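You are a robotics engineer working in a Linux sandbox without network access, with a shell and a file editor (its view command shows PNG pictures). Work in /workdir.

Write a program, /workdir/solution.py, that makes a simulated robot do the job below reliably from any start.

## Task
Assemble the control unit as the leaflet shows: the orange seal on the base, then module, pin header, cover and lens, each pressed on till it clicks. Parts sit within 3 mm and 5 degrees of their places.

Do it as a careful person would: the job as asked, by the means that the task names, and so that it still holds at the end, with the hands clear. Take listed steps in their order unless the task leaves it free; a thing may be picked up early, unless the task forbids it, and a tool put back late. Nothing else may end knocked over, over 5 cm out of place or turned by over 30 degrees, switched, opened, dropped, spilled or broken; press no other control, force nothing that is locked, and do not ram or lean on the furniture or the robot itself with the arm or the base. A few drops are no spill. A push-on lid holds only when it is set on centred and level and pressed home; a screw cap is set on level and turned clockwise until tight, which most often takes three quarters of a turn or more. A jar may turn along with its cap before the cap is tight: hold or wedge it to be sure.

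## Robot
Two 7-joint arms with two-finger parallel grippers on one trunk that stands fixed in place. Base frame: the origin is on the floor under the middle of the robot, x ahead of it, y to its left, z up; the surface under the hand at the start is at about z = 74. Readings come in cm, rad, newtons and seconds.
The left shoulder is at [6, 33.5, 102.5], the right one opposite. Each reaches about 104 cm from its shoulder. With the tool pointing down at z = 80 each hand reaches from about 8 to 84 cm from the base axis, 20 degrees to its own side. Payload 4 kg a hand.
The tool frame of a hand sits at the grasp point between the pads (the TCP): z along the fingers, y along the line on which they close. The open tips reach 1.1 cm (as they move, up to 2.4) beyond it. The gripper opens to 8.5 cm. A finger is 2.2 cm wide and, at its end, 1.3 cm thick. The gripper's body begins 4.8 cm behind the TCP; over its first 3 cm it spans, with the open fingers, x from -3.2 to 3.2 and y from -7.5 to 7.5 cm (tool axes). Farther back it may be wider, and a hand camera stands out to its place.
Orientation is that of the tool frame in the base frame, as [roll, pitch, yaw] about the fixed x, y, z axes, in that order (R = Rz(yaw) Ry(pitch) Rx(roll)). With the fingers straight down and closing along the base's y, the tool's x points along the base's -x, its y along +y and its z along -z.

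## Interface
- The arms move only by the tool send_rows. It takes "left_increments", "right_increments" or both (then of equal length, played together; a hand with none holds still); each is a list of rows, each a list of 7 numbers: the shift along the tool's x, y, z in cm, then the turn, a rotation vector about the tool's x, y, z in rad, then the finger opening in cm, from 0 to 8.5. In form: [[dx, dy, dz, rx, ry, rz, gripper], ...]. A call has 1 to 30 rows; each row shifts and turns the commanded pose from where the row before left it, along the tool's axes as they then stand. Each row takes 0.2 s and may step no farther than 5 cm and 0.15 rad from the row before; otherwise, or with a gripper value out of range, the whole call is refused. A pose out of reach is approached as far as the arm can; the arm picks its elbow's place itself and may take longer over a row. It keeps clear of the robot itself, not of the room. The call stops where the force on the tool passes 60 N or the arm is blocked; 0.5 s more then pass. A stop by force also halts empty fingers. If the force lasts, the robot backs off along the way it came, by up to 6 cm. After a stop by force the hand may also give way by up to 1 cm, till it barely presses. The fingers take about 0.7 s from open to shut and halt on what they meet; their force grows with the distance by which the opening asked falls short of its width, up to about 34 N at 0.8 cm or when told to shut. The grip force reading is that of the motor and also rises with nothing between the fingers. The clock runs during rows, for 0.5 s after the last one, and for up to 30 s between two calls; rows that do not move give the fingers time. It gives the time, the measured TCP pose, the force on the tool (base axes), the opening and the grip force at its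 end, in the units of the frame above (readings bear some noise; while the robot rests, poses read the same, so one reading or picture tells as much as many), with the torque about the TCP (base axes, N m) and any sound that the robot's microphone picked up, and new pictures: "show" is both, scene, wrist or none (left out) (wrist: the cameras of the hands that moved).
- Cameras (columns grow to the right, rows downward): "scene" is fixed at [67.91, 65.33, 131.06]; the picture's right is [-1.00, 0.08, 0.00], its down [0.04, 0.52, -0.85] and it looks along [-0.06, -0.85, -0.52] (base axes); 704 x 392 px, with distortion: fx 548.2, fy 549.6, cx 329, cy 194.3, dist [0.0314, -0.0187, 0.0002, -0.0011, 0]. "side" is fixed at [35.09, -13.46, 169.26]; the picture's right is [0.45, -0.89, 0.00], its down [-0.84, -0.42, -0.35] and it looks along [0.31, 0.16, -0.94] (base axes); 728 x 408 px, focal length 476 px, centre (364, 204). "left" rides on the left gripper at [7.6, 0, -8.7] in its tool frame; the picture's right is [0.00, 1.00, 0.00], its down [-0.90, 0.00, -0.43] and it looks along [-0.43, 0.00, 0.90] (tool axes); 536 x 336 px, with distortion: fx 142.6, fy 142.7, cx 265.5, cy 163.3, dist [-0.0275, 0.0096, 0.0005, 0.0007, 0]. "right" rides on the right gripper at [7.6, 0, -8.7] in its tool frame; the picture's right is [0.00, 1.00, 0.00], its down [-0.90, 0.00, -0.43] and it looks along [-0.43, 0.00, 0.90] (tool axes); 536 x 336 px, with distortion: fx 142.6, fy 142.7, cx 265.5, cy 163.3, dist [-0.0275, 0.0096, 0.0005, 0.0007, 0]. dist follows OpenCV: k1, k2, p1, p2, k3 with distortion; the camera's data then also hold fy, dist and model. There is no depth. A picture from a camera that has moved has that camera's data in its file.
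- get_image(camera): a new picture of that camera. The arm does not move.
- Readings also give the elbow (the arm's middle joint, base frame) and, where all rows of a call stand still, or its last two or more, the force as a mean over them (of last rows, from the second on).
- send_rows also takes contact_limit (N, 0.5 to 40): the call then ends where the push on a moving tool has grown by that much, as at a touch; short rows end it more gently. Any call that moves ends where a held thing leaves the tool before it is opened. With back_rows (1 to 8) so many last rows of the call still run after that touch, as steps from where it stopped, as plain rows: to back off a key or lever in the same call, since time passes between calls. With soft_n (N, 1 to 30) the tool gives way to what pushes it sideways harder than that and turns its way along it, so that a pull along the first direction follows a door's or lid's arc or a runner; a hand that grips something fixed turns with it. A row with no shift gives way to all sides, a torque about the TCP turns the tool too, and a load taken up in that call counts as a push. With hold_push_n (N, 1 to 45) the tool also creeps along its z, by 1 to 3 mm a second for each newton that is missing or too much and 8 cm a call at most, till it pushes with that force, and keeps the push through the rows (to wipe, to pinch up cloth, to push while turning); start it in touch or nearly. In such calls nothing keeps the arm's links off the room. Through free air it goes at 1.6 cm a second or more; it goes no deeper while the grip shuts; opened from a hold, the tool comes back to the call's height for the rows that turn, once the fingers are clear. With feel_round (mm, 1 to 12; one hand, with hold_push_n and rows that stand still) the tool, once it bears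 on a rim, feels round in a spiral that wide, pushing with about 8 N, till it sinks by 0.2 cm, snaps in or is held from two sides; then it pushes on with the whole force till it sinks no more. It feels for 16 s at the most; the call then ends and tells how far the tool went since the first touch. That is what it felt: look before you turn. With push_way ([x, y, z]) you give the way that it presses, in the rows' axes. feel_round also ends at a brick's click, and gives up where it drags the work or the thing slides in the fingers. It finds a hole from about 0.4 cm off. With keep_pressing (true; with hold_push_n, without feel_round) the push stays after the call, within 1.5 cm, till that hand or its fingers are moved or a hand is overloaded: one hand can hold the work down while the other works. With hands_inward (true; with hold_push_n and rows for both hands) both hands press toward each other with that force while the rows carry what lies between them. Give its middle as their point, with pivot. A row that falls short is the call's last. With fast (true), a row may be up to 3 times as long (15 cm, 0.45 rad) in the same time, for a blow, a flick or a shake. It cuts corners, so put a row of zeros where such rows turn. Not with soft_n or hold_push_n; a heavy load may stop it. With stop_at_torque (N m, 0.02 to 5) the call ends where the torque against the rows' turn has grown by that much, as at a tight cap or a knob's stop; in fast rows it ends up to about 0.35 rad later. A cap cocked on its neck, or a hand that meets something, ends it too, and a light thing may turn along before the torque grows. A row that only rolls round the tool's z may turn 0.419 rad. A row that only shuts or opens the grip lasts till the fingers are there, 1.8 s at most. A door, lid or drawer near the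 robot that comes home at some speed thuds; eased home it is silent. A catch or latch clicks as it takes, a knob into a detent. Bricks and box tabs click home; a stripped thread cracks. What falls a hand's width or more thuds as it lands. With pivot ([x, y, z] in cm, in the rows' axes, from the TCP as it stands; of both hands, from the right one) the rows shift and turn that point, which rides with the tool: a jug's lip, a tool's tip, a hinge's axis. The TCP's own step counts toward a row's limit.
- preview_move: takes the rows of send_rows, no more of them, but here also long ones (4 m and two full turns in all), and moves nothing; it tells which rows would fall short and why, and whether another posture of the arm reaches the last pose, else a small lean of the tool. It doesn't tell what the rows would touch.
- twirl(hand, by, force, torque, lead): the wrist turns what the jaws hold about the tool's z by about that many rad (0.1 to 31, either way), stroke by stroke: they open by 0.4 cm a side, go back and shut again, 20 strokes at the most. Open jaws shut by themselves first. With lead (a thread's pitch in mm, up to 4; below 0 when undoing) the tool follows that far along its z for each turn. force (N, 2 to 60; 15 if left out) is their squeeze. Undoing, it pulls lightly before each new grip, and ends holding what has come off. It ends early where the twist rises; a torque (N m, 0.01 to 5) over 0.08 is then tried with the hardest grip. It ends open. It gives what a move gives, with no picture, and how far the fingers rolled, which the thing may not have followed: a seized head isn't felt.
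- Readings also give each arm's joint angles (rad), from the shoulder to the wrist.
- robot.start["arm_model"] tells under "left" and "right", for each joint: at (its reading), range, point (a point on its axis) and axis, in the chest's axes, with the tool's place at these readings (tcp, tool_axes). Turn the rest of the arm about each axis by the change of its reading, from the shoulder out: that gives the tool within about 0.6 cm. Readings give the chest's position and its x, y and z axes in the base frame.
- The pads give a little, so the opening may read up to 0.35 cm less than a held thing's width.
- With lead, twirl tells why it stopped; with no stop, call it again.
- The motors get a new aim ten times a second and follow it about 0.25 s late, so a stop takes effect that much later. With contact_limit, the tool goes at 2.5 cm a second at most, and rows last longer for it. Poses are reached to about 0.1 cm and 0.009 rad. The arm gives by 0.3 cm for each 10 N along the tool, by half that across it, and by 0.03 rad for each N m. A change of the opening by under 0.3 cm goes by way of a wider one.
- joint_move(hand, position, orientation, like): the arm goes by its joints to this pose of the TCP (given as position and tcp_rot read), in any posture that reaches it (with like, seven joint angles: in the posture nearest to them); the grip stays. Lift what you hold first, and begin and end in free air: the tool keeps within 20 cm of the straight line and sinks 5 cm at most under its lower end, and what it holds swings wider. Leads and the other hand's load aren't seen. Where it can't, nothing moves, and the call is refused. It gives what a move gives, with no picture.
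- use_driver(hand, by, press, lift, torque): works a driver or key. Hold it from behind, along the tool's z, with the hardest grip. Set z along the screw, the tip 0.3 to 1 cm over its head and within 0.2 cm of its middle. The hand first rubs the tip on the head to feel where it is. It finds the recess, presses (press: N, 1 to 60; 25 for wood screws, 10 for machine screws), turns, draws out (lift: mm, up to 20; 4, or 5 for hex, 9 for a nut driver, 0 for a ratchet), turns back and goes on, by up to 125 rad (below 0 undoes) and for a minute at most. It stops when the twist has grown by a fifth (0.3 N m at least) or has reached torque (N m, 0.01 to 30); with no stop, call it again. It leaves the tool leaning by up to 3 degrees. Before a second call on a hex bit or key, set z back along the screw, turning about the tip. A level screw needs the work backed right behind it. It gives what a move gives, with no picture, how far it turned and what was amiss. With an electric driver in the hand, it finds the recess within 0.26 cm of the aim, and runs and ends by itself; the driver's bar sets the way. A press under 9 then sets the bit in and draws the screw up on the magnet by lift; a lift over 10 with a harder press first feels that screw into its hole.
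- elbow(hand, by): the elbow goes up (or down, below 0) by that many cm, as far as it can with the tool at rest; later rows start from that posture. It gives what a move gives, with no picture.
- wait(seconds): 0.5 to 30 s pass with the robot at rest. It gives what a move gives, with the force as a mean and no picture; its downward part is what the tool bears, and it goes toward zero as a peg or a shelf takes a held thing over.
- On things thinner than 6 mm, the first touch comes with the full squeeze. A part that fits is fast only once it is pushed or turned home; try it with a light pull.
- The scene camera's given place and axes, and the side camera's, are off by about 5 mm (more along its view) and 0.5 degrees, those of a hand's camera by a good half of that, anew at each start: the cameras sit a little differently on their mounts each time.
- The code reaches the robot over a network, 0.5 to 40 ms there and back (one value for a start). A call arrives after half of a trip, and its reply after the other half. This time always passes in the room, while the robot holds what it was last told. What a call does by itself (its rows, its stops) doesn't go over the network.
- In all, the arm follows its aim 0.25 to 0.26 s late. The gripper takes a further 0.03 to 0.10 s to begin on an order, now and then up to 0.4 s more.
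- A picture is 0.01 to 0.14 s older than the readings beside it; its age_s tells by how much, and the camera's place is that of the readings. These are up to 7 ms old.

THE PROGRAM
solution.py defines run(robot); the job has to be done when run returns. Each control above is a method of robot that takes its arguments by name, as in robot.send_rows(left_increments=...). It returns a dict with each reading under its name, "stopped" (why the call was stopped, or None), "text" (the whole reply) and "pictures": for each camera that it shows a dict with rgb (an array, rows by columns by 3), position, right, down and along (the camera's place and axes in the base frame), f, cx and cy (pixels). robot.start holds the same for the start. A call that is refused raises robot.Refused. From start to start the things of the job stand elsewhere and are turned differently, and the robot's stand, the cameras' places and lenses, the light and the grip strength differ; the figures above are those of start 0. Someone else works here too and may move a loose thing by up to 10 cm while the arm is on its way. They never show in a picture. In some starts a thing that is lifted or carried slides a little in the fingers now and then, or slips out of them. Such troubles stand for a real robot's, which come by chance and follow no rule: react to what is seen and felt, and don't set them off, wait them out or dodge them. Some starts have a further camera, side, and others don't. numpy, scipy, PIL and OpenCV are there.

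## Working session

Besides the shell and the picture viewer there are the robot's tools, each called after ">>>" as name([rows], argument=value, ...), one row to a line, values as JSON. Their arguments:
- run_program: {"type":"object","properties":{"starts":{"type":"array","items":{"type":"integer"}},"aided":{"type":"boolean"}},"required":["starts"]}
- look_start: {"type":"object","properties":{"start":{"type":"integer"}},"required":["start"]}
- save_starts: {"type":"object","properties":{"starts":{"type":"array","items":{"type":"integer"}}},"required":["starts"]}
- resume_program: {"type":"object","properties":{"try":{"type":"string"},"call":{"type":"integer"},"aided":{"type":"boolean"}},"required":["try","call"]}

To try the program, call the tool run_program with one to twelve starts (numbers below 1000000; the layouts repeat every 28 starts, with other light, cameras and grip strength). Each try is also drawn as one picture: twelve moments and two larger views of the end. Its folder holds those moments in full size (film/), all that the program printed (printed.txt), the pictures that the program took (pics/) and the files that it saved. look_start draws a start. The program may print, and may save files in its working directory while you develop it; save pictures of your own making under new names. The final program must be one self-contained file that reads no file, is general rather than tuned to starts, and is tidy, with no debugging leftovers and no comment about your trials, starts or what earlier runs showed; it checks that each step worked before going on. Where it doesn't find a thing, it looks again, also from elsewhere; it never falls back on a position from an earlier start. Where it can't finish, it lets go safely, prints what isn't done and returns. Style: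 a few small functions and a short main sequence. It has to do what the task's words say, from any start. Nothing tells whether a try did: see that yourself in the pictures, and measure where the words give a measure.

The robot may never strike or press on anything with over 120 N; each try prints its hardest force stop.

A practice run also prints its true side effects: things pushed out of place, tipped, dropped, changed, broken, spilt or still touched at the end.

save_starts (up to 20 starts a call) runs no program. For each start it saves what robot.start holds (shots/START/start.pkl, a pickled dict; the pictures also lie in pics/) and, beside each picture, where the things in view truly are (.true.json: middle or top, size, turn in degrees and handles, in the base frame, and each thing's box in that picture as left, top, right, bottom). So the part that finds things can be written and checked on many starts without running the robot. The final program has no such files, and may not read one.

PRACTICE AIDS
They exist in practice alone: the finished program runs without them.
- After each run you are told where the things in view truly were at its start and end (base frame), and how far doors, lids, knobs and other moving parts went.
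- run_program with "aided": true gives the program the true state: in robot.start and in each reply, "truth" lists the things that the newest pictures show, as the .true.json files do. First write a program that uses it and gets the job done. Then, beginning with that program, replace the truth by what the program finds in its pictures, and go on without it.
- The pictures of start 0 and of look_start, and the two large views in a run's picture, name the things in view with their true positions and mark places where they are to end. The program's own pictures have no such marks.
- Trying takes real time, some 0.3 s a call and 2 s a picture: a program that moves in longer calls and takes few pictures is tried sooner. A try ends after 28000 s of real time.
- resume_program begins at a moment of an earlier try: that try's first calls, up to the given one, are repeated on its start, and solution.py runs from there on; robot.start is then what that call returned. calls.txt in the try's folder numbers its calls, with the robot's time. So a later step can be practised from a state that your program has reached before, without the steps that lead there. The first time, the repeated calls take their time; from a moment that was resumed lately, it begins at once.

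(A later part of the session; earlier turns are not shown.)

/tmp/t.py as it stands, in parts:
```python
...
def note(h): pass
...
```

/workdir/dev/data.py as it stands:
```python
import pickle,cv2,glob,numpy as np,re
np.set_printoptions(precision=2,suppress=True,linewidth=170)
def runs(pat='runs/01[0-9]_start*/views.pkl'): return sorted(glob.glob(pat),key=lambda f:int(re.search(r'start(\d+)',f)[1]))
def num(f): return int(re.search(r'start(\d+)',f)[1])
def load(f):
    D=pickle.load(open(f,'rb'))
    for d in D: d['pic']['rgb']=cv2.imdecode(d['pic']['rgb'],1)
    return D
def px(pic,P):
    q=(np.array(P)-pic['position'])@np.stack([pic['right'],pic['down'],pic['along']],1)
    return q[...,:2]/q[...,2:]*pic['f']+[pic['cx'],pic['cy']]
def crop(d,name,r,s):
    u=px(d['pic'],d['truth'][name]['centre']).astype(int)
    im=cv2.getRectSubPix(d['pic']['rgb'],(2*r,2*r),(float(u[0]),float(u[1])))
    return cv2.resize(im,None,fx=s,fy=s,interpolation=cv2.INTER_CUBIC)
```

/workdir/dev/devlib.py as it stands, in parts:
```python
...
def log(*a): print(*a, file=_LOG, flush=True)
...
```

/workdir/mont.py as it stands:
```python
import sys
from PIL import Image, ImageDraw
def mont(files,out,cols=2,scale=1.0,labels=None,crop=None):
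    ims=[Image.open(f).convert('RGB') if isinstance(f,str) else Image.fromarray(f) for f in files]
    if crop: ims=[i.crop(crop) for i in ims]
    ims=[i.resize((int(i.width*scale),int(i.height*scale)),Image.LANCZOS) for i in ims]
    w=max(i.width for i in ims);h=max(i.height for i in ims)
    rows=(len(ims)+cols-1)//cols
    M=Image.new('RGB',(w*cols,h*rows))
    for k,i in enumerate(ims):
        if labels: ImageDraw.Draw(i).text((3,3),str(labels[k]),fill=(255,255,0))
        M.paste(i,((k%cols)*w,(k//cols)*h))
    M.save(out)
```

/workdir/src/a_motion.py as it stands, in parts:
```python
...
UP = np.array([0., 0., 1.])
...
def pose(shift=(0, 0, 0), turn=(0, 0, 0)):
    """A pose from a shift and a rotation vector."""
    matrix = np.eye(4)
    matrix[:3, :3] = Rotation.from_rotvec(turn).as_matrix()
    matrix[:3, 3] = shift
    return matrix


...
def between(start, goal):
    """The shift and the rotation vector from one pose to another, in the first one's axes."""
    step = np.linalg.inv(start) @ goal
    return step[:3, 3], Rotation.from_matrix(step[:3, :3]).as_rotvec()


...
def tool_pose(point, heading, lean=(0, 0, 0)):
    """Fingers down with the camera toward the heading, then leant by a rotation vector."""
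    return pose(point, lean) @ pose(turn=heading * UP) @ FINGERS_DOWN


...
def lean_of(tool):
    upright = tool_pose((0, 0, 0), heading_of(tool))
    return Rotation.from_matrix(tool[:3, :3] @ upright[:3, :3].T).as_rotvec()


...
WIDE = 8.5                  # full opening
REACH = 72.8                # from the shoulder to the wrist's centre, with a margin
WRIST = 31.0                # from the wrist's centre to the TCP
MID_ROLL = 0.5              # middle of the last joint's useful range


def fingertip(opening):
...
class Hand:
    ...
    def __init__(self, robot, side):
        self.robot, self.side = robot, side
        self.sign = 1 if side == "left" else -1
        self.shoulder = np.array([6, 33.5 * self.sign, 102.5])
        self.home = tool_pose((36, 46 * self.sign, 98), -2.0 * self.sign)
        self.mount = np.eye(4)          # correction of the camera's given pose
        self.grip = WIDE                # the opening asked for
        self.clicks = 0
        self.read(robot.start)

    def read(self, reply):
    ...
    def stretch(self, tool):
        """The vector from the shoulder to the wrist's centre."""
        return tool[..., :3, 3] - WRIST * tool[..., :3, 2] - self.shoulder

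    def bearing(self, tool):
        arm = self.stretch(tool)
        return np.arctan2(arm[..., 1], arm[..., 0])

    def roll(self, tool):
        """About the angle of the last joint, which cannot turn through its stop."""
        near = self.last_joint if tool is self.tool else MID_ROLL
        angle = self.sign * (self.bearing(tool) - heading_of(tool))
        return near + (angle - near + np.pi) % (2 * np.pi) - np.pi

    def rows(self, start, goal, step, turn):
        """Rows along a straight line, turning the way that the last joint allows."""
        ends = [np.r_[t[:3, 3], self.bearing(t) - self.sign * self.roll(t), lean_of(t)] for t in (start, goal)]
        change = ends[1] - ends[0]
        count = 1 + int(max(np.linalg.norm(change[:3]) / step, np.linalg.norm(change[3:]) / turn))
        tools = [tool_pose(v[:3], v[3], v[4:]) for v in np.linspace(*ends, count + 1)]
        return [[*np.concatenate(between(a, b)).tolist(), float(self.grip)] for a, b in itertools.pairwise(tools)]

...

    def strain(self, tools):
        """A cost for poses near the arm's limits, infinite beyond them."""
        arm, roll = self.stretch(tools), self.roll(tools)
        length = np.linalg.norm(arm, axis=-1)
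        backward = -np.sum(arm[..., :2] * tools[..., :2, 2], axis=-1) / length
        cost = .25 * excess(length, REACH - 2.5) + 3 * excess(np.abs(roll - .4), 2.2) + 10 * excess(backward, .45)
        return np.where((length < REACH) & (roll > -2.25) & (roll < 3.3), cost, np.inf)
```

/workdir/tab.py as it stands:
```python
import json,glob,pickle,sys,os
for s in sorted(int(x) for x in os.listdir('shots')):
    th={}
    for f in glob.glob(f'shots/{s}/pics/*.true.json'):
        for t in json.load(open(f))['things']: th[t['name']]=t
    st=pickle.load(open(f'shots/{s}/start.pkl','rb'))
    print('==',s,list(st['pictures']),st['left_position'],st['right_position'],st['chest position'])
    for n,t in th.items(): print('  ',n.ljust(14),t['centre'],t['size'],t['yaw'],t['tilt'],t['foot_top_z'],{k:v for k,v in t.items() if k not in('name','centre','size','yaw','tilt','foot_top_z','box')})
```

View /workdir/start0/pics/000_scene.png

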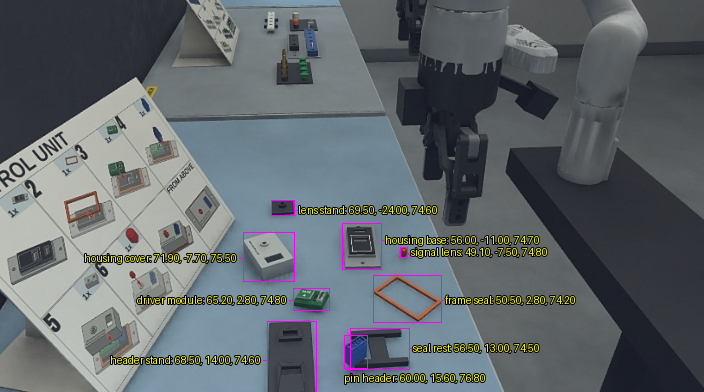

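View /workdir/start0/pics/000_side.png

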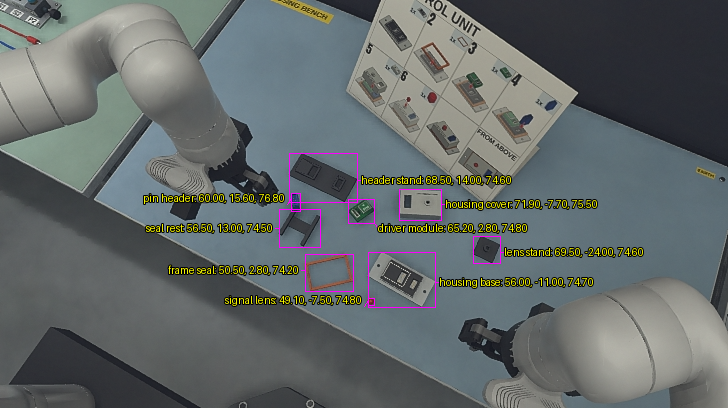

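```bash
cd /workdir && cat /tmp/t.py; echo ------; cat /tmp/t2.py; echo -----; python3 tab.py | awk '/^==/{print $1,$2; next} {print}' | cut -c1-100 | grep -v "stand\|rest" | head -200
```

```text
exec(open('/workdir/dev/vis.py').read())
exec(open('/workdir/src/d_plan.py').read())
import json
def note(h): pass
class B:
    height=74
    def leaflet_height(s,p): return 0*p[...,2]
for s in range(28):
    class R: start=pickle.load(open(f'shots/{s}/start.pkl','rb'))
    th={}
    for f in glob.glob(f'shots/{s}/pics/*.true.json'):
        for t in json.load(open(f))['things']: th[t['name']]=t
    b=B();b.hands=[Hand(R,'left'),Hand(R,'right')];base=true_pose('base',th['housing base']);row=[]
    class V:
        classes=np.zeros((2,2),int)
        def sample(s,im,p): return 0*p[...,2]
    t0=time.time()
    for part in PARTS:
        t=th[NAMES[part.name]];P=true_pose(part.name,t)
        if t['tilt']==90: P=resting(part.model,np.r_[t['centre'][:2],74],part.turns[1],[1.])[0]
        pl=plans(b,part,P,[V()],[(g,0) for g in part.alike(base@pose(part.seat))],True,[])
        if not pl: row.append('   --- none ---   ');continue
        c,p=min(pl,key=lambda x:x[0]);k=P@p.pick
        row.append('%4.1f %s w%.1f l%2.0f/%2.0f'%(c,p.hand.side[0],p.grip.width,np.degrees(np.arccos(-k[2,2])),np.degrees(np.arccos(-(p.goal@p.hold)[2,2]))))
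    print('%2d'%s,' | '.join(row),'%.1fs'%(time.time()-t0))
------
exec(open('/workdir/dev/vis.py').read())
M=pickle.load(open('/tmp/mounts.pkl','rb'))
SH=np.mgrid[-3:3.01:.15,-3:3.01:.15,0:1.6:.5].reshape(3,-1).T
n='module';m=MODELS[n];ims=[]
for f in runs():
  if num(f) not in (12,15,24,4,2,23): continue
  D,H=views(f)
  ds=[d for d in D if d['tag']==NAMES[n]];side=ds[0]['side'];H[side].mount=M[f,side]
  t=ds[-1]['truth'][NAMES[n]];vs=[d['view'] for d in ds[-2:]]
  r=search(m,vs,resting(m,np.r_[t['centre'][:2],74],TURNS[n]),SH)
  for sc,P in r[:3]:
    o=[]
    for s in (3,2,2,1.3,1.3,1,1,1,1,1):
        P,cost=refine(m,vs,P,[1,1,1,.3,.3,.3],schedule=(s,));o.append('%.0f'%np.degrees(np.arccos(P[2,2])))
    print(num(f),t['tilt'],t['yaw'],'%.2f'%sc,' '.join(o),'yaw %.0f'%np.degrees(np.arctan2(P[1,0],P[0,0])),'gain %d good %.2f'%(cost[1]-cost[0],1-cost[0]/cost[1]))
    if sc==r[0][0]: ims+=[show(Patch(v,m,P,6),P,2.4) for v in vs]
mont(ims,'/tmp/a.png',12,1)
-----
== 0
   housing base   [56.0, -11.0, 74.7] [12.4, 5.9, 1.5] -93.0 0 [74.0, 75.5] {}
   frame seal     [50.5, 2.8, 74.2] [8.8, 5.8, 0.4] 130.0 0 [74.0, 74.4] {}
   driver module  [65.2, 2.8, 74.8] [4.6, 3.2, 1.8] 156.0 8 [73.6, 76.1] {}
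   pin header     [60.0, 15.6, 76.8] [1.4, 2.8, 3.6] 126.0 0 [75.0, 78.6] {}
   housing cover  [71.9, -7.7, 75.5] [8.5, 5.5, 3.0] 113.0 0 [74.0, 77.0] {}
   signal lens    [49.1, -7.5, 74.8] [1.3, 1.3, 1.7] -137.0 0 [74.0, 75.7] {}
== 1
   housing base   [56.8, -9.0, 74.7] [12.4, 5.9, 1.5] -112.0 0 [74.0, 75.5] {}
   frame seal     [59.3, 22.5, 74.9] [8.8, 5.8, 0.4] -87.0 9 [74.0, 75.9] {}
   driver module  [63.3, 4.7, 74.8] [4.6, 3.2, 1.8] -54.0 8 [73.6, 76.1] {}
   pin header     [73.2, 2.5, 75.8] [1.4, 2.8, 3.6] -35.0 0 [74.0, 77.5] {}
   housing cover  [48.2, 7.1, 75.5] [8.5, 5.5, 3.0] -139.0 0 [74.0, 77.0] {}
   signal lens    [68.4, -5.3, 74.8] [1.3, 1.3, 1.7] 40.0 0 [74.0, 75.7] {}
== 2
   housing base   [48.8, 6.2, 74.7] [12.4, 5.9, 1.5] 42.0 0 [74.0, 75.5] {}
   frame seal     [67.8, 26.2, 74.5] [8.8, 5.8, 0.4] 86.0 5 [74.0, 75.1] {}
   driver module  [65.3, 16.2, 75.0] [4.6, 3.2, 1.8] -89.0 3 [74.0, 76.0] {}
   pin header     [53.9, -9.1, 75.8] [1.4, 2.8, 3.6] -119.0 0 [74.0, 77.5] {}
   housing cover  [67.6, -30.9, 75.5] [8.5, 5.5, 3.0] 52.0 0 [74.0, 77.0] {}
   signal lens    [66.3, -12.0, 74.8] [1.3, 1.3, 1.7] -106.0 0 [74.0, 75.7] {}
== 3
   housing base   [45.8, -23.9, 74.7] [12.4, 5.9, 1.5] 1.0 0 [74.0, 75.5] {}
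   frame seal     [49.8, 25.7, 74.2] [8.8, 5.8, 0.4] 60.0 0 [74.0, 74.4] {}
   driver module  [49.0, 2.2, 74.8] [4.6, 3.2, 1.8] -27.0 8 [73.6, 76.1] {}
   pin header     [50.4, -4.5, 75.8] [1.4, 2.8, 3.6] -6.0 0 [74.0, 77.5] {}
   housing cover  [57.8, -11.3, 75.5] [8.5, 5.5, 3.0] 158.0 0 [74.0, 77.0] {}
   signal lens    [69.7, -25.7, 74.8] [1.3, 1.3, 1.7] 97.0 0 [74.0, 75.7] {}
   control unit leaflet [89.2, 0.0, 87.3] [42.0, 19.3, 26.5] -88.0 0 [74.0, 100.5] {}
== 4
   housing base   [71.0, -6.4, 74.7] [12.4, 5.9, 1.5] -118.0 0 [74.0, 75.5] {}
   frame seal     [57.7, 26.0, 74.2] [8.8, 5.8, 0.4] -121.0 0 [74.0, 74.4] {}
   driver module  [72.2, 5.0, 75.3] [4.6, 3.2, 1.8] -10.0 12 [73.9, 76.7] {}
   pin header     [58.2, -1.5, 75.8] [1.4, 2.8, 3.6] 111.0 0 [74.0, 77.5] {}
   housing cover  [54.5, -28.5, 75.5] [8.5, 5.5, 3.0] -47.0 0 [74.0, 77.0] {}
   signal lens    [57.8, -17.1, 74.8] [1.3, 1.3, 1.7] -1.0 0 [74.0, 75.7] {}
== 5
   housing base   [49.5, -6.7, 74.7] [12.4, 5.9, 1.5] -93.0 0 [74.0, 75.5] {}
   frame seal     [65.2, 20.4, 74.9] [8.8, 5.8, 0.4] 131.0 8 [74.0, 75.8] {}
   driver module  [64.3, -0.2, 74.8] [4.6, 3.2, 1.8] 85.0 8 [73.6, 76.1] {}
   pin header     [73.3, -5.3, 75.8] [1.4, 2.8, 3.6] 83.0 0 [74.0, 77.5] {}
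   housing cover  [55.4, -29.9, 75.5] [8.5, 5.5, 3.0] -94.0 0 [74.0, 77.0] {}
   signal lens    [59.7, -1.7, 74.8] [1.3, 1.3, 1.7] 159.0 0 [74.0, 75.7] {}
== 6
   housing base   [57.9, -5.2, 74.7] [12.4, 5.9, 1.5] 177.0 0 [74.0, 75.5] {}
   frame seal     [58.7, 23.6, 74.2] [8.8, 5.8, 0.4] 163.0 0 [74.0, 74.4] {}
   driver module  [49.3, 11.3, 74.8] [4.6, 3.2, 1.8] 91.0 8 [73.6, 76.1] {}
   pin header     [67.7, -13.2, 75.8] [1.4, 2.8, 3.6] -87.0 0 [74.0, 77.5] {}
   housing cover  [75.3, -4.2, 75.5] [8.5, 5.5, 3.0] -133.0 0 [74.0, 77.0] {}
   signal lens    [54.0, -16.3, 74.8] [1.3, 1.3, 1.7] -62.0 0 [74.0, 75.7] {}
== 7
   housing base   [54.6, 8.3, 74.7] [12.4, 5.9, 1.5] -11.0 0 [74.0, 75.5] {}
   frame seal     [69.1, 2.8, 74.2] [8.8, 5.8, 0.4] -127.0 0 [74.0, 74.4] {}
   driver module  [49.3, 18.9, 74.8] [4.6, 3.2, 1.8] -135.0 8 [73.6, 76.1] {}
   pin header     [61.4, -6.9, 75.8] [1.4, 2.8, 3.6] 123.0 0 [74.0, 77.5] {}
   housing cover  [51.4, -18.8, 75.5] [8.5, 5.5, 3.0] 37.0 0 [74.0, 77.0] {}
   signal lens    [59.6, -1.1, 74.8] [1.3, 1.3, 1.7] 87.0 0 [74.0, 75.7] {}
   control unit leaflet [88.9, 6.2, 87.3] [42.0, 19.3, 26.5] -87.0 0 [74.0, 100.5] {}
== 8
   housing base   [58.6, -24.5, 74.7] [12.4, 5.9, 1.5] 10.0 0 [74.0, 75.5] {}
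   frame seal     [60.3, 13.6, 75.1] [8.8, 5.8, 0.4] -36.0 10 [74.0, 76.2] {}
   driver module  [61.3, 28.8, 74.8] [4.6, 3.2, 1.8] -139.0 8 [73.6, 76.1] {}
   pin header     [60.9, -7.8, 75.8] [1.4, 2.8, 3.6] -112.0 0 [74.0, 77.5] {}
   housing cover  [67.5, -5.4, 75.5] [8.5, 5.5, 3.0] -99.0 0 [74.0, 77.0] {}
   signal lens    [74.2, -3.9, 74.8] [1.3, 1.3, 1.7] 152.0 0 [74.0, 75.7] {}
== 9
   housing base   [52.9, 10.5, 74.7] [12.4, 5.9, 1.5] -59.0 0 [74.0, 75.5] {}
   frame seal     [53.1, 24.8, 74.2] [8.8, 5.8, 0.4] -81.0 0 [74.0, 74.4] {}
   driver module  [64.6, 7.3, 74.8] [4.6, 3.2, 1.8] 107.0 8 [73.6, 76.1] {}
   pin header     [73.0, 40.8, 75.8] [1.4, 2.8, 3.6] 112.0 0 [74.0, 77.5] {}
   housing cover  [77.9, 1.8, 75.5] [8.5, 5.5, 3.0] 17.0 0 [74.0, 77.0] {}
   signal lens    [56.7, -3.8, 74.8] [1.3, 1.3, 1.7] -3.0 0 [74.0, 75.7] {}
== 10
   housing base   [66.5, -1.0, 74.7] [12.4, 5.9, 1.5] 166.0 0 [74.0, 75.5] {}
   frame seal     [53.0, -8.9, 74.2] [8.8, 5.8, 0.4] -48.0 0 [74.0, 74.4] {}
   driver module  [61.7, 28.5, 74.8] [4.6, 3.2, 1.8] -174.0 8 [73.6, 76.1] {}
   pin header     [58.9, 21.3, 75.8] [1.4, 2.8, 3.6] 171.0 0 [74.0, 77.5] {}
   housing cover  [55.8, -24.2, 75.5] [8.5, 5.5, 3.0] 168.0 0 [74.0, 77.0] {}
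   signal lens    [61.8, -35.7, 74.8] [1.3, 1.3, 1.7] 137.0 0 [74.0, 75.7] {}
== 11
   housing base   [61.0, 3.6, 74.7] [12.4, 5.9, 1.5] -174.0 0 [74.0, 75.5] {}
   frame seal     [47.7, 7.1, 74.2] [8.8, 5.8, 0.4] 118.0 0 [74.0, 74.4] {}
   driver module  [46.8, 29.6, 74.8] [4.6, 3.2, 1.8] -44.0 8 [73.6, 76.1] {}
   pin header     [69.2, 39.6, 75.8] [1.4, 2.8, 3.6] -53.0 0 [74.0, 77.5] {}
   housing cover  [59.3, -7.0, 75.5] [8.5, 5.5, 3.0] 95.0 0 [74.0, 77.0] {}
   signal lens    [64.1, 15.5, 74.8] [1.3, 1.3, 1.7] -63.0 0 [74.0, 75.7] {}
   control unit leaflet [88.5, 13.0, 87.3] [42.0, 19.3, 26.5] -84.0 0 [74.0, 100.5] {}
== 12
   housing base   [65.7, -7.7, 74.7] [12.4, 5.9, 1.5] 5.0 0 [74.0, 75.5] {}
   frame seal     [62.3, -17.2, 74.2] [8.8, 5.8, 0.4] -157.0 0 [74.0, 74.4] {}
   driver module  [72.1, 12.0, 75.4] [4.6, 3.2, 1.8] 32.0 22 [73.7, 77.1] {}
   pin header     [76.2, 0.1, 75.8] [1.4, 2.8, 3.6] -173.0 0 [74.0, 77.5] {}
   housing cover  [51.0, -2.4, 75.5] [8.5, 5.5, 3.0] -140.0 0 [74.0, 77.0] {}
   signal lens    [62.7, -34.9, 74.8] [1.3, 1.3, 1.7] -161.0 0 [74.0, 75.7] {}
== 13
   housing base   [57.6, -7.2, 74.7] [12.4, 5.9, 1.5] 12.0 0 [74.0, 75.5] {}
   frame seal     [52.7, -21.2, 74.2] [8.8, 5.8, 0.4] 76.0 0 [74.0, 74.4] {}
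   driver module  [70.3, 23.1, 74.8] [4.6, 3.2, 1.8] -179.0 8 [73.6, 76.1] {}
   pin header     [70.0, 1.6, 74.7] [1.4, 2.8, 3.6] 93.0 90 [74.0, 75.4] {}
   housing cover  [60.5, -34.7, 75.5] [8.5, 5.5, 3.0] -140.0 0 [74.0, 77.0] {}
   signal lens    [50.8, 5.8, 74.8] [1.3, 1.3, 1.7] -143.0 0 [74.0, 75.7] {}
== 14
   housing base   [63.0, -12.4, 74.7] [12.4, 5.9, 1.5] 151.0 0 [74.0, 75.5] {}
   frame seal     [60.5, 22.9, 74.2] [8.8, 5.8, 0.4] -171.0 0 [74.0, 74.4] {}
   driver module  [74.3, -13.9, 74.8] [4.6, 3.2, 1.8] -116.0 8 [73.6, 76.1] {}
   pin header     [48.4, -0.1, 75.8] [1.4, 2.8, 3.6] -25.0 0 [74.0, 77.5] {}
   housing cover  [58.1, -32.2, 75.5] [8.5, 5.5, 3.0] -143.0 0 [74.0, 77.0] {}
   signal lens    [57.5, -25.1, 74.8] [1.3, 1.3, 1.7] 19.0 0 [74.0, 75.7] {}
== 15
   housing base   [57.3, -5.2, 74.7] [12.4, 5.9, 1.5] 135.0 0 [74.0, 75.5] {}
   frame seal     [48.6, 18.2, 74.2] [8.8, 5.8, 0.4] -151.0 0 [74.0, 74.4] {}
   driver module  [69.7, 19.8, 75.3] [4.6, 3.2, 1.8] -13.0 19 [73.6, 77.0] {}
   pin header     [60.2, 30.6, 75.8] [1.4, 2.8, 3.6] -127.0 0 [74.0, 77.5] {}
   housing cover  [60.5, 10.9, 75.5] [8.5, 5.5, 3.0] -123.0 0 [74.0, 77.0] {}
   signal lens    [57.3, -15.2, 74.8] [1.3, 1.3, 1.7] 164.0 0 [74.0, 75.7] {}
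== 16
   housing base   [60.6, -2.6, 74.7] [12.4, 5.9, 1.5] -179.0 0 [74.0, 75.5] {}
   frame seal     [78.2, -7.2, 74.2] [8.8, 5.8, 0.4] -34.0 0 [74.0, 74.4] {}
   driver module  [53.9, 7.5, 74.8] [4.6, 3.2, 1.8] 68.0 8 [73.6, 76.1] {}
   pin header     [77.7, -17.8, 75.8] [1.4, 2.8, 3.6] -86.0 0 [74.0, 77.5] {}
   housing cover  [62.7, -12.8, 75.5] [8.5, 5.5, 3.0] 162.0 0 [74.0, 77.0] {}
   signal lens    [70.8, 0.8, 74.8] [1.3, 1.3, 1.7] 112.0 0 [74.0, 75.7] {}
== 17
   housing base   [59.2, -11.7, 74.7] [12.4, 5.9, 1.5] 46.0 0 [74.0, 75.5] {}
   frame seal     [61.4, 35.3, 74.2] [8.8, 5.8, 0.4] 44.0 0 [74.0, 74.4] {}
   driver module  [74.7, 2.6, 74.8] [4.6, 3.2, 1.8] -130.0 8 [73.6, 76.1] {}
   pin header     [75.4, 19.0, 75.8] [1.4, 2.8, 3.6] 118.0 0 [74.0, 77.5] {}
   housing cover  [59.3, 2.1, 75.5] [8.5, 5.5, 3.0] -69.0 0 [74.0, 77.0] {}
   signal lens    [44.4, 2.0, 74.8] [1.3, 1.3, 1.7] 62.0 0 [74.0, 75.7] {}
== 18
   housing base   [70.1, 2.5, 74.7] [12.4, 5.9, 1.5] 1.0 0 [74.0, 75.5] {}
   frame seal     [54.5, 6.8, 74.2] [8.8, 5.8, 0.4] 84.0 0 [74.0, 74.4] {}
   driver module  [61.5, 35.4, 74.8] [4.6, 3.2, 1.8] 70.0 8 [73.6, 76.1] {}
   pin header     [54.7, 38.2, 75.8] [1.4, 2.8, 3.6] 0.0 0 [74.0, 77.5] {}
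   housing cover  [57.1, -6.8, 75.5] [8.5, 5.5, 3.0] 142.0 0 [74.0, 77.0] {}
   signal lens    [66.5, -19.9, 74.8] [1.3, 1.3, 1.7] 163.0 0 [74.0, 75.7] {}
== 19
   housing base   [66.2, 0.8, 74.7] [12.4, 5.9, 1.5] 90.0 0 [74.0, 75.5] {}
   frame seal     [61.0, 27.6, 75.0] [8.8, 5.8, 0.4] -107.0 9 [74.0, 75.9] {}
   driver module  [72.8, 25.1, 75.7] [4.6, 3.2, 1.8] -105.0 5 [74.5, 76.8] {}
   pin header     [72.1, 4.8, 75.8] [1.4, 2.8, 3.6] -172.0 0 [74.0, 77.5] {}
   housing cover  [55.0, 12.1, 75.5] [8.5, 5.5, 3.0] -81.0 0 [74.0, 77.0] {}
   signal lens    [75.4, 1.5, 74.8] [1.3, 1.3, 1.7] -115.0 0 [74.0, 75.7] {}
== 20
   housing base   [61.6, -2.6, 74.7] [12.4, 5.9, 1.5] 168.0 0 [74.0, 75.5] {}
   frame seal     [48.6, -4.7, 74.2] [8.8, 5.8, 0.4] -104.0 0 [74.0, 74.4] {}
   driver module  [76.8, -7.1, 74.8] [4.6, 3.2, 1.8] -76.0 8 [73.6, 76.1] {}
   pin header     [54.7, 5.9, 75.8] [1.4, 2.8, 3.6] 141.0 0 [74.0, 77.5] {}
   housing cover  [60.7, -15.0, 75.5] [8.5, 5.5, 3.0] -39.0 0 [74.0, 77.0] {}
   signal lens    [58.9, -29.0, 74.8] [1.3, 1.3, 1.7] -116.0 0 [74.0, 75.7] {}
== 21
   housing base   [53.3, -9.3, 74.7] [12.4, 5.9, 1.5] -107.0 0 [74.0, 75.5] {}
   frame seal     [58.8, 5.5, 74.2] [8.8, 5.8, 0.4] 145.0 0 [74.0, 74.4] {}
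   driver module  [78.4, -3.9, 74.8] [4.6, 3.2, 1.8] -114.0 8 [73.6, 76.1] {}
   pin header     [67.8, 30.3, 75.8] [1.4, 2.8, 3.6] -161.0 0 [74.0, 77.5] {}
   housing cover  [66.3, -15.6, 75.5] [8.5, 5.5, 3.0] -100.0 0 [74.0, 77.0] {}
   signal lens    [70.0, 2.2, 74.8] [1.3, 1.3, 1.7] 82.0 0 [74.0, 75.7] {}
== 22
   housing base   [63.5, 1.8, 74.7] [12.4, 5.9, 1.5] 176.0 0 [74.0, 75.5] {}
   frame seal     [62.5, 21.0, 74.7] [8.8, 5.8, 0.4] 117.0 7 [74.0, 75.5] {}
   driver module  [73.3, -11.5, 74.8] [4.6, 3.2, 1.8] -74.0 8 [73.6, 76.1] {}
   pin header     [78.6, 32.3, 75.8] [1.4, 2.8, 3.6] 179.0 0 [74.0, 77.5] {}
   housing cover  [67.4, -22.1, 75.5] [8.5, 5.5, 3.0] 162.0 0 [74.0, 77.0] {}
   signal lens    [68.4, -4.5, 74.8] [1.3, 1.3, 1.7] 42.0 0 [74.0, 75.7] {}
== 23
   housing base   [66.9, -15.5, 74.7] [12.4, 5.9, 1.5] 80.0 0 [74.0, 75.5] {}
   frame seal     [77.8, 36.2, 74.2] [8.8, 5.8, 0.4] -172.0 0 [74.0, 74.4] {}
   driver module  [58.5, 11.4, 74.8] [4.6, 3.2, 1.8] -178.0 8 [73.6, 76.1] {}
   pin header     [82.8, -0.2, 75.8] [1.4, 2.8, 3.6] -152.0 0 [74.0, 77.5] {}
   housing cover  [61.7, 2.6, 75.5] [8.5, 5.5, 3.0] 32.0 0 [74.0, 77.0] {}
   signal lens    [75.4, -22.5, 74.8] [1.3, 1.3, 1.7] 12.0 0 [74.0, 75.7] {}
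== 24
   housing base   [61.6, -21.9, 74.7] [12.4, 5.9, 1.5] -86.0 0 [74.0, 75.5] {}
   frame seal     [54.2, 2.2, 74.2] [8.8, 5.8, 0.4] -43.0 0 [74.0, 74.4] {}
   driver module  [47.7, 23.7, 75.2] [4.6, 3.2, 1.8] 134.0 24 [73.6, 76.8] {}
   pin header     [66.1, 15.9, 76.4] [1.4, 2.8, 3.6] -87.0 0 [74.6, 78.1] {}
   housing cover  [67.8, -0.9, 75.5] [8.5, 5.5, 3.0] 33.0 0 [74.0, 77.0] {}
   signal lens    [64.2, -10.6, 74.8] [1.3, 1.3, 1.7] -60.0 0 [74.0, 75.7] {}
== 25
   housing base   [56.1, -8.8, 74.7] [12.4, 5.9, 1.5] -84.0 0 [74.0, 75.5] {}
   frame seal     [65.9, 11.5, 74.2] [8.8, 5.8, 0.4] 87.0 0 [74.0, 74.4] {}
   driver module  [62.6, 35.5, 74.8] [4.6, 3.2, 1.8] -158.0 8 [73.6, 76.1] {}
   pin header     [58.3, 5.7, 75.8] [1.4, 2.8, 3.6] -64.0 0 [74.0, 77.5] {}
   housing cover  [63.8, -23.4, 75.5] [8.5, 5.5, 3.0] 96.0 0 [74.0, 77.0] {}
   signal lens    [74.6, 8.4, 74.8] [1.3, 1.3, 1.7] -176.0 0 [74.0, 75.7] {}
== 26
   housing base   [73.5, -13.8, 74.7] [12.4, 5.9, 1.5] 33.0 0 [74.0, 75.5] {}
   frame seal     [65.8, 31.2, 74.2] [8.8, 5.8, 0.4] 139.0 0 [74.0, 74.4] {}
   driver module  [56.3, 1.4, 74.8] [4.6, 3.2, 1.8] -131.0 8 [73.6, 76.1] {}
   pin header     [82.0, 5.7, 75.8] [1.4, 2.8, 3.6] 143.0 0 [74.0, 77.5] {}
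   housing cover  [64.0, -32.7, 75.5] [8.5, 5.5, 3.0] -94.0 0 [74.0, 77.0] {}
   signal lens    [75.9, -5.0, 74.8] [1.3, 1.3, 1.7] -84.0 0 [74.0, 75.7] {}
== 27
   housing base   [47.0, -24.6, 74.7] [12.4, 5.9, 1.5] 177.0 0 [74.0, 75.5] {}
   frame seal     [48.0, 12.0, 75.0] [8.8, 5.8, 0.4] 78.0 10 [74.0, 75.9] {}
   driver module  [71.0, 22.4, 74.8] [4.6, 3.2, 1.8] 53.0 8 [73.6, 76.1] {}
   pin header     [60.6, -15.7, 75.8] [1.4, 2.8, 3.6] 46.0 0 [74.0, 77.5] {}
   housing cover  [44.8, -11.9, 75.5] [8.5, 5.5, 3.0] 147.0 0 [74.0, 77.0] {}
   signal lens    [66.6, -2.5, 74.8] [1.3, 1.3, 1.7] 168.0 0 [74.0, 75.7] {}
   control unit leaflet [90.8, -8.3, 87.3] [42.0, 19.3, 26.5] -85.0 0 [74.0, 100.5] {}
```

```bash
cd /workdir && python3 - <<'EOF'
import re
s=open('src/a_motion.py').read()
old=s[s.index('    def rows(self, start, goal, step, turn):'):s.index('    def strain(self, tools):')]
new='''    def path(self, start, goal, step=4.5, turn=.13):
        """Poses along a straight line, turning the way that the last joint allows."""
        ends = [np.r_[t[:3, 3], self.bearing(t) - self.sign * self.roll(t), lean_of(t)] for t in (start, goal)]
        change = ends[1] - ends[0]
        count = 1 + int(max(np.linalg.norm(change[:3]) / step, np.linalg.norm(change[3:]) / turn))
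        return np.array([tool_pose(v[:3], v[3], v[4:]) for v in np.linspace(*ends, count + 1)])

    def rows(self, waypoints, step, turn):
        legs = [self.path(start, goal, step, turn) for start, goal in itertools.pairwise([self.tool, *waypoints])]
        return [[*np.concatenate(between(a, b)).tolist(), float(self.grip)] for leg in legs for a, b in itertools.pairwise(leg)]

    def send(self, rows, **options):
        """Play rows; True if they all ran."""
        for first in range(0, len(rows), 30):
            self.read(self.robot.send_rows(**{f"{self.side}_increments": rows[first:first + 30]}, show="none", **options))
            note(self)  # DEV
            if self.reply["stopped"] or "out of reach" in self.reply["text"]:
                return False
        return True

    def move(self, *waypoints, step=4.5, **options):
        return self.send(self.rows(waypoints, step, .13), **options)

    def settle(self, goal):
        """Take out what the arm's friction leaves of the way to the goal."""
        for _ in range(5):
            shift, turn = between(self.tool, goal)
            if np.abs(shift).max() < .04 and np.abs(turn).max() < .006:
                break
            if not self.move(self.tool @ pose(.8 * shift, .8 * turn), contact_limit=TOUCH):
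                break

    def stay(self, count=1):
        return self.send([[0, 0, 0, 0, 0, 0, float(self.grip)]] * count)

    def set_grip(self, opening):
        self.grip = np.clip(opening, 0, WIDE)
        self.stay(4)

    def reaches(self, *waypoints):
        """Whether the arm can pass through all these poses."""
        try:
            reply = self.robot.preview_move(**{f"{self.side}_increments": self.rows(waypoints, 25, .7)})
        except self.robot.Refused:
            return False
        if "short" in reply["text"]: log('   preview', self.side, reply["text"][:300])  # DEV
        return "short" not in reply["text"]

    def facing(self, point, roll, offset):
        """A pose that has a point at an offset in its frame, leant as far as the reach demands."""
        outward = np.r_[(point - self.shoulder)[:2], 0]
        heading = np.arctan2(outward[1], outward[0]) - self.sign * roll
        axis = np.cross(outward, UP) / np.linalg.norm(outward)
        for lean in np.arange(0, .7, .05):
            tool = tool_pose(point, heading, lean * axis) @ pose(-offset - 6 * lean * UP)
            if np.linalg.norm(self.stretch(tool)) < REACH - 1:
                break
        return tool

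'''
s=s.replace(old,new)
s=s.replace("MID_ROLL = 0.5              # middle of the last joint's useful range\n","MID_ROLL = 0.5              # middle of the last joint's useful range\nTOUCH = 4                   # newtons that end a careful move\n")
s=s.replace("        self.clicks = 0\n","        self.task = None                # the plan for the part that it holds\n        self.clicks = 0\n")
open('src/a_motion.py','w').write(s)
EOF
cat > /tmp/t3.py <<'EOF'
exec(open('/workdir/dev/vis.py').read())
import matplotlib
EOF
sed -n 1,12p dev/vis.py >/dev/null; cat runs/011_start0/log.txt | head -40; cat runs/009_start7/log.txt | head -120
```

```text
survey left [56.93 18.1  93.93] roll 149.0 q7 135.0 stretch 57.8 lean 0.0
survey left [62.93 13.9  94.02] roll -19.0 q7 -13.0 stretch 64.3 lean 0.0
survey left [62.01 29.05 93.97] roll -79.0 q7 -65.0 stretch 60.6 lean 0.0
survey right [ 56.87 -17.98  93.94] roll 149.0 q7 117.0 stretch 57.7 lean 0.0
survey right [ 63.1  -13.95  94.06] roll -18.0 q7 -29.0 stretch 64.4 lean 0.0
survey right [ 62.01 -28.94  94.06] roll -79.0 q7 -83.0 stretch 60.5 lean 0.0
housing base left [ 55.95 -10.93  81.17] roll 149.0 q7 140.0 stretch 67.5 lean 0.0
housing base left [ 55.98 -11.08  84.6 ] roll 74.0 q7 71.0 stretch 68.3 lean 0.0
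housing base left [ 56.1  -10.99  81.22] roll 0.0 q7 2.0 stretch 67.7 lean 0.0
housing base left [ 55.94 -10.96  81.2 ] roll -86.0 q7 -76.0 stretch 67.5 lean 0.0
frame seal left [50.52  2.85 81.31] roll -69.0 q7 -54.0 stretch 54.9 lean 0.0
frame seal left [50.45  3.01 81.42] roll 34.0 q7 29.0 stretch 54.9 lean 0.0
frame seal left [50.49  2.77 81.32] roll 137.0 q7 114.0 stretch 54.8 lean 0.0
driver module left [65.19  2.89 81.27] roll 138.0 q7 124.0 stretch 67.3 lean 0.0
driver module left [65.23  2.74 81.29] roll 35.0 q7 30.0 stretch 67.6 lean 0.0
driver module left [65.23  2.78 81.24] roll -69.0 q7 -65.0 stretch 67.4 lean 0.0
pin header left [59.99 15.61 82.3 ] roll -69.0 q7 -62.0 stretch 57.9 lean 0.0
pin header left [59.97 15.71 82.31] roll 34.0 q7 24.0 stretch 57.7 lean 0.0
pin header left [60.01 15.55 82.32] roll 137.0 q7 113.0 stretch 58.0 lean 0.0
housing base right [ 56.05 -10.94  81.17] roll 149.0 q7 115.0 stretch 55.8 lean 0.0
housing base right [ 56.01 -10.82  84.61] roll 74.0 q7 51.0 stretch 56.4 lean 0.0
housing base right [ 55.95 -11.07  81.28] roll 0.0 q7 -12.0 stretch 55.6 lean 0.0
housing base right [ 55.98 -11.    81.2 ] roll -86.0 q7 -83.0 stretch 55.8 lean 0.0
housing cover right [71.75 -7.71 81.28] roll -69.0 q7 -68.0 stretch 71.3 lean 0.0
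housing cover right [72.02 -7.7  81.27] roll 34.0 q7 32.0 stretch 71.5 lean 0.0
housing cover right [71.95 -7.78 81.27] roll 138.0 q7 131.0 stretch 71.3 lean 0.0
signal lens right [49.16 -7.43 81.29] roll 137.0 q7 115.0 stretch 51.5 lean 0.0
signal lens right [48.97 -7.69 81.34] roll 35.0 q7 33.0 stretch 51.0 lean 0.0
signal lens right [49.16 -7.46 81.39] roll -69.0 q7 -49.0 stretch 51.2 lean 0.0
frame seal grip 5.77 17.5 (array([ 0.   , -0.04 ,  0.089]), array([ 0.341, -0.214,  0.147])) [-0.8  0.4 -0.4]
over ([54.6, 8.3, 77.7], -11.0, 1, [77.5, 78.0]) ([54.6, 8.3, 74.7], -11.0, 0, [74.0, 75.5]) [54.61  8.3  79.55] [54.6    8.3   76.447]
   [0.06  0.01  0.333] [ 0.1 -0.5  0.8]
   [0.06  0.01  0.213] [-0.2 -0.4  1.1]
   [0.05  0.    0.123] [-0.5 -0.9  1.1]
   [0.06  0.    0.103] [0.4 0.2 3.8]
   [ 0.06  -0.01   0.083] [-0.8  0.4  3.9]
   [0.06  0.    0.073] [-0.1 -0.5  6.1]
   [ 0.07  -0.02   0.063] [-2.1  0.5  8.6]
   [ 0.08  -0.02   0.063] [-2.3  0.9 10.6]
pressed ([54.6, 8.3, 74.7], -11.0, 0, [74.5, 74.9]) ([54.6, 8.3, 74.7], -11.0, 0, [74.0, 75.5])
after ([54.6, 8.3, 74.7], -11.0, 0, [74.5, 74.9]) ([54.6, 8.3, 74.7], -11.0, 0, [74.0, 75.5])
driver module grip 3.2 19.2 (array([0.059, 0.039, 0.011]), array([-0.362,  0.074,  0.04 ])) [-0.3  0.   0.6]
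over ([53.5, 8.5, 79.1], -11.0, 0, [78.1, 80.0]) ([54.6, 8.3, 74.7], -11.0, 0, [74.0, 75.5]) [53.44  8.52 81.01] [53.432  8.527 77.888]
   [-0.042 -0.017  0.162] [-0.1 -1.  -0.3]
   [-0.042 -0.017  0.142] [ 0.  -1.1  3.2]
   > ['heard: snap']
   [-0.052 -0.047  0.052] [ 0.1 -1.2  3.5]
   [-0.052 -0.047  0.052] [-0.9 -0.2  3.7]
   [-0.052 -0.047  0.052] [-1.3  0.4  7.1]
   [-0.052 -0.047  0.052] [-0.8  0.7  9.2]
   [-0.042 -0.047  0.052] [-2.7  0.1 10.3]
pressed ([53.4, 8.5, 76.0], -11.0, 0, [75.1, 76.9]) ([54.6, 8.2, 74.7], -11.0, 0, [74.0, 75.5])
after ([53.5, 8.5, 76.0], -11.0, 0, [75.1, 76.9]) ([54.6, 8.2, 74.7], -11.0, 0, [74.0, 75.5])
pin header grip 1.4 19.1 (array([0.05 , 0.   , 0.082]), array([ 0.295, -0.287,  0.003])) [-0.5  0.1  1.7]
over ([57.3, 7.6, 79.6], 169.0, 0, [77.8, 81.4]) ([54.6, 8.2, 74.7], -11.0, 0, [74.0, 75.5]) [57.28  7.65 82.34] [57.25   7.685 79.478]
   [-0.    -0.015  0.212] [ 1.3  0.8 -0.4]
   [ 0.02  -0.005  0.182] [1.4 1.  2.3]
   > ['heard: snap']
   [ 0.02  -0.005  0.102] [1.  0.1 2. ]
   [ 0.02  -0.005  0.102] [0.3 0.5 2.6]
   [ 0.02  -0.005  0.102] [-0.5 -1.1  4.5]
   [ 0.02  -0.005  0.102] [-0.9 -0.9  6.4]
   [ 0.03  -0.005  0.102] [-1.8 -0.7  8.2]
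   [ 0.03  -0.005  0.102] [-1.5 -1.7  9.1]
   [ 0.03  -0.005  0.102] [-0.7 -0.9  9.8]
   [ 0.03  -0.005  0.102] [-1.6 -0.9 11.5]
pressed ([57.3, 7.7, 76.8], 169.0, 0, [75.1, 78.6]) ([54.6, 8.2, 74.7], -11.0, 0, [74.0, 75.5])
after ([57.3, 7.7, 76.8], 169.0, 0, [75.1, 78.6]) ([54.6, 8.2, 74.7], -11.0, 0, [74.0, 75.5])
housing cover grip 5.51 19.0 (array([ 0.03, -0.01, -0.03]), array([0.233, 0.033, 0.128])) [-0.4 -0.2  1.2]
over ([54.6, 8.1, 79.2], -12.0, 1, [77.7, 80.8]) ([54.6, 8.2, 74.7], -11.0, 0, [74.0, 75.5]) [54.72  8.12 80.98] [54.6    8.2   78.156]
   [ 0.03  -0.05   0.234] [ 1.1  0.4 -0.8]
   [-0.02  -0.02   0.164] [2.4 0.  2.5]
   > ['heard: snap']
   [ 0.06  -0.01   0.054] [ 1.9 -1.2  2.5]
   [ 0.06  -0.01   0.044] [ 2.1 -1.5  3.2]
   [ 0.06  -0.01   0.044] [ 1.6 -1.5  5.2]
   [ 0.06  -0.01   0.044] [ 1.3 -0.7  6.7]
   [ 0.06  -0.01   0.044] [ 0.1 -2.6  7.3]
   [ 0.06  -0.01   0.044] [-0.3 -3.3 10.3]
pressed ([54.6, 8.2, 76.4], -11.0, 0, [74.9, 77.9]) ([54.6, 8.2, 74.7], -11.0, 0, [74.0, 75.5])
after ([54.6, 8.2, 76.4], -11.0, 0, [74.9, 77.9]) ([54.6, 8.2, 74.7], -11.0, 0, [74.0, 75.5])
signal lens grip 1.29 19.4 (array([ 0.  , -0.03,  0.03]), array([-0.202,  0.039, -0.092])) [-0.5 -0.1 -0.2]
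over ([53.2, 8.5, 81.0], 92.0, 2, [80.1, 81.9]) ([54.6, 8.2, 74.7], -11.0, 0, [74.0, 75.5]) [53.24  8.43 83.35] [53.088  8.494 80.38 ]
   [ 0.012 -0.004  0.26 ] [0.1 0.6 2.1]
   > ['heard: snap']
   [ 0.042 -0.024  0.19 ] [ 0.4 -0.9  0.1]
   [ 0.042 -0.014  0.19 ] [-0.1 -2.1  2.1]
   [ 0.042 -0.014  0.19 ] [-0.4 -1.5  4.7]
   [ 0.042 -0.014  0.18 ] [-1.  -1.6  7. ]
   [ 0.042 -0.014  0.18 ] [-1.5 -2.5  7. ]
   [ 0.052 -0.004  0.18 ] [-1.7 -3.2  9. ]
   [ 0.052 -0.004  0.18 ] [-3.  -3.  10.3]
pressed ([53.1, 8.5, 78.2], 92.0, 1, [77.4, 79.1]) ([54.6, 8.2, 74.7], -11.0, 0, [74.0, 75.5])
after ([53.1, 8.5, 78.2], 92.0, 0, [77.4, 79.1]) ([54.6, 8.2, 74.7], -11.0, 0, [74.0, 75.5])
```

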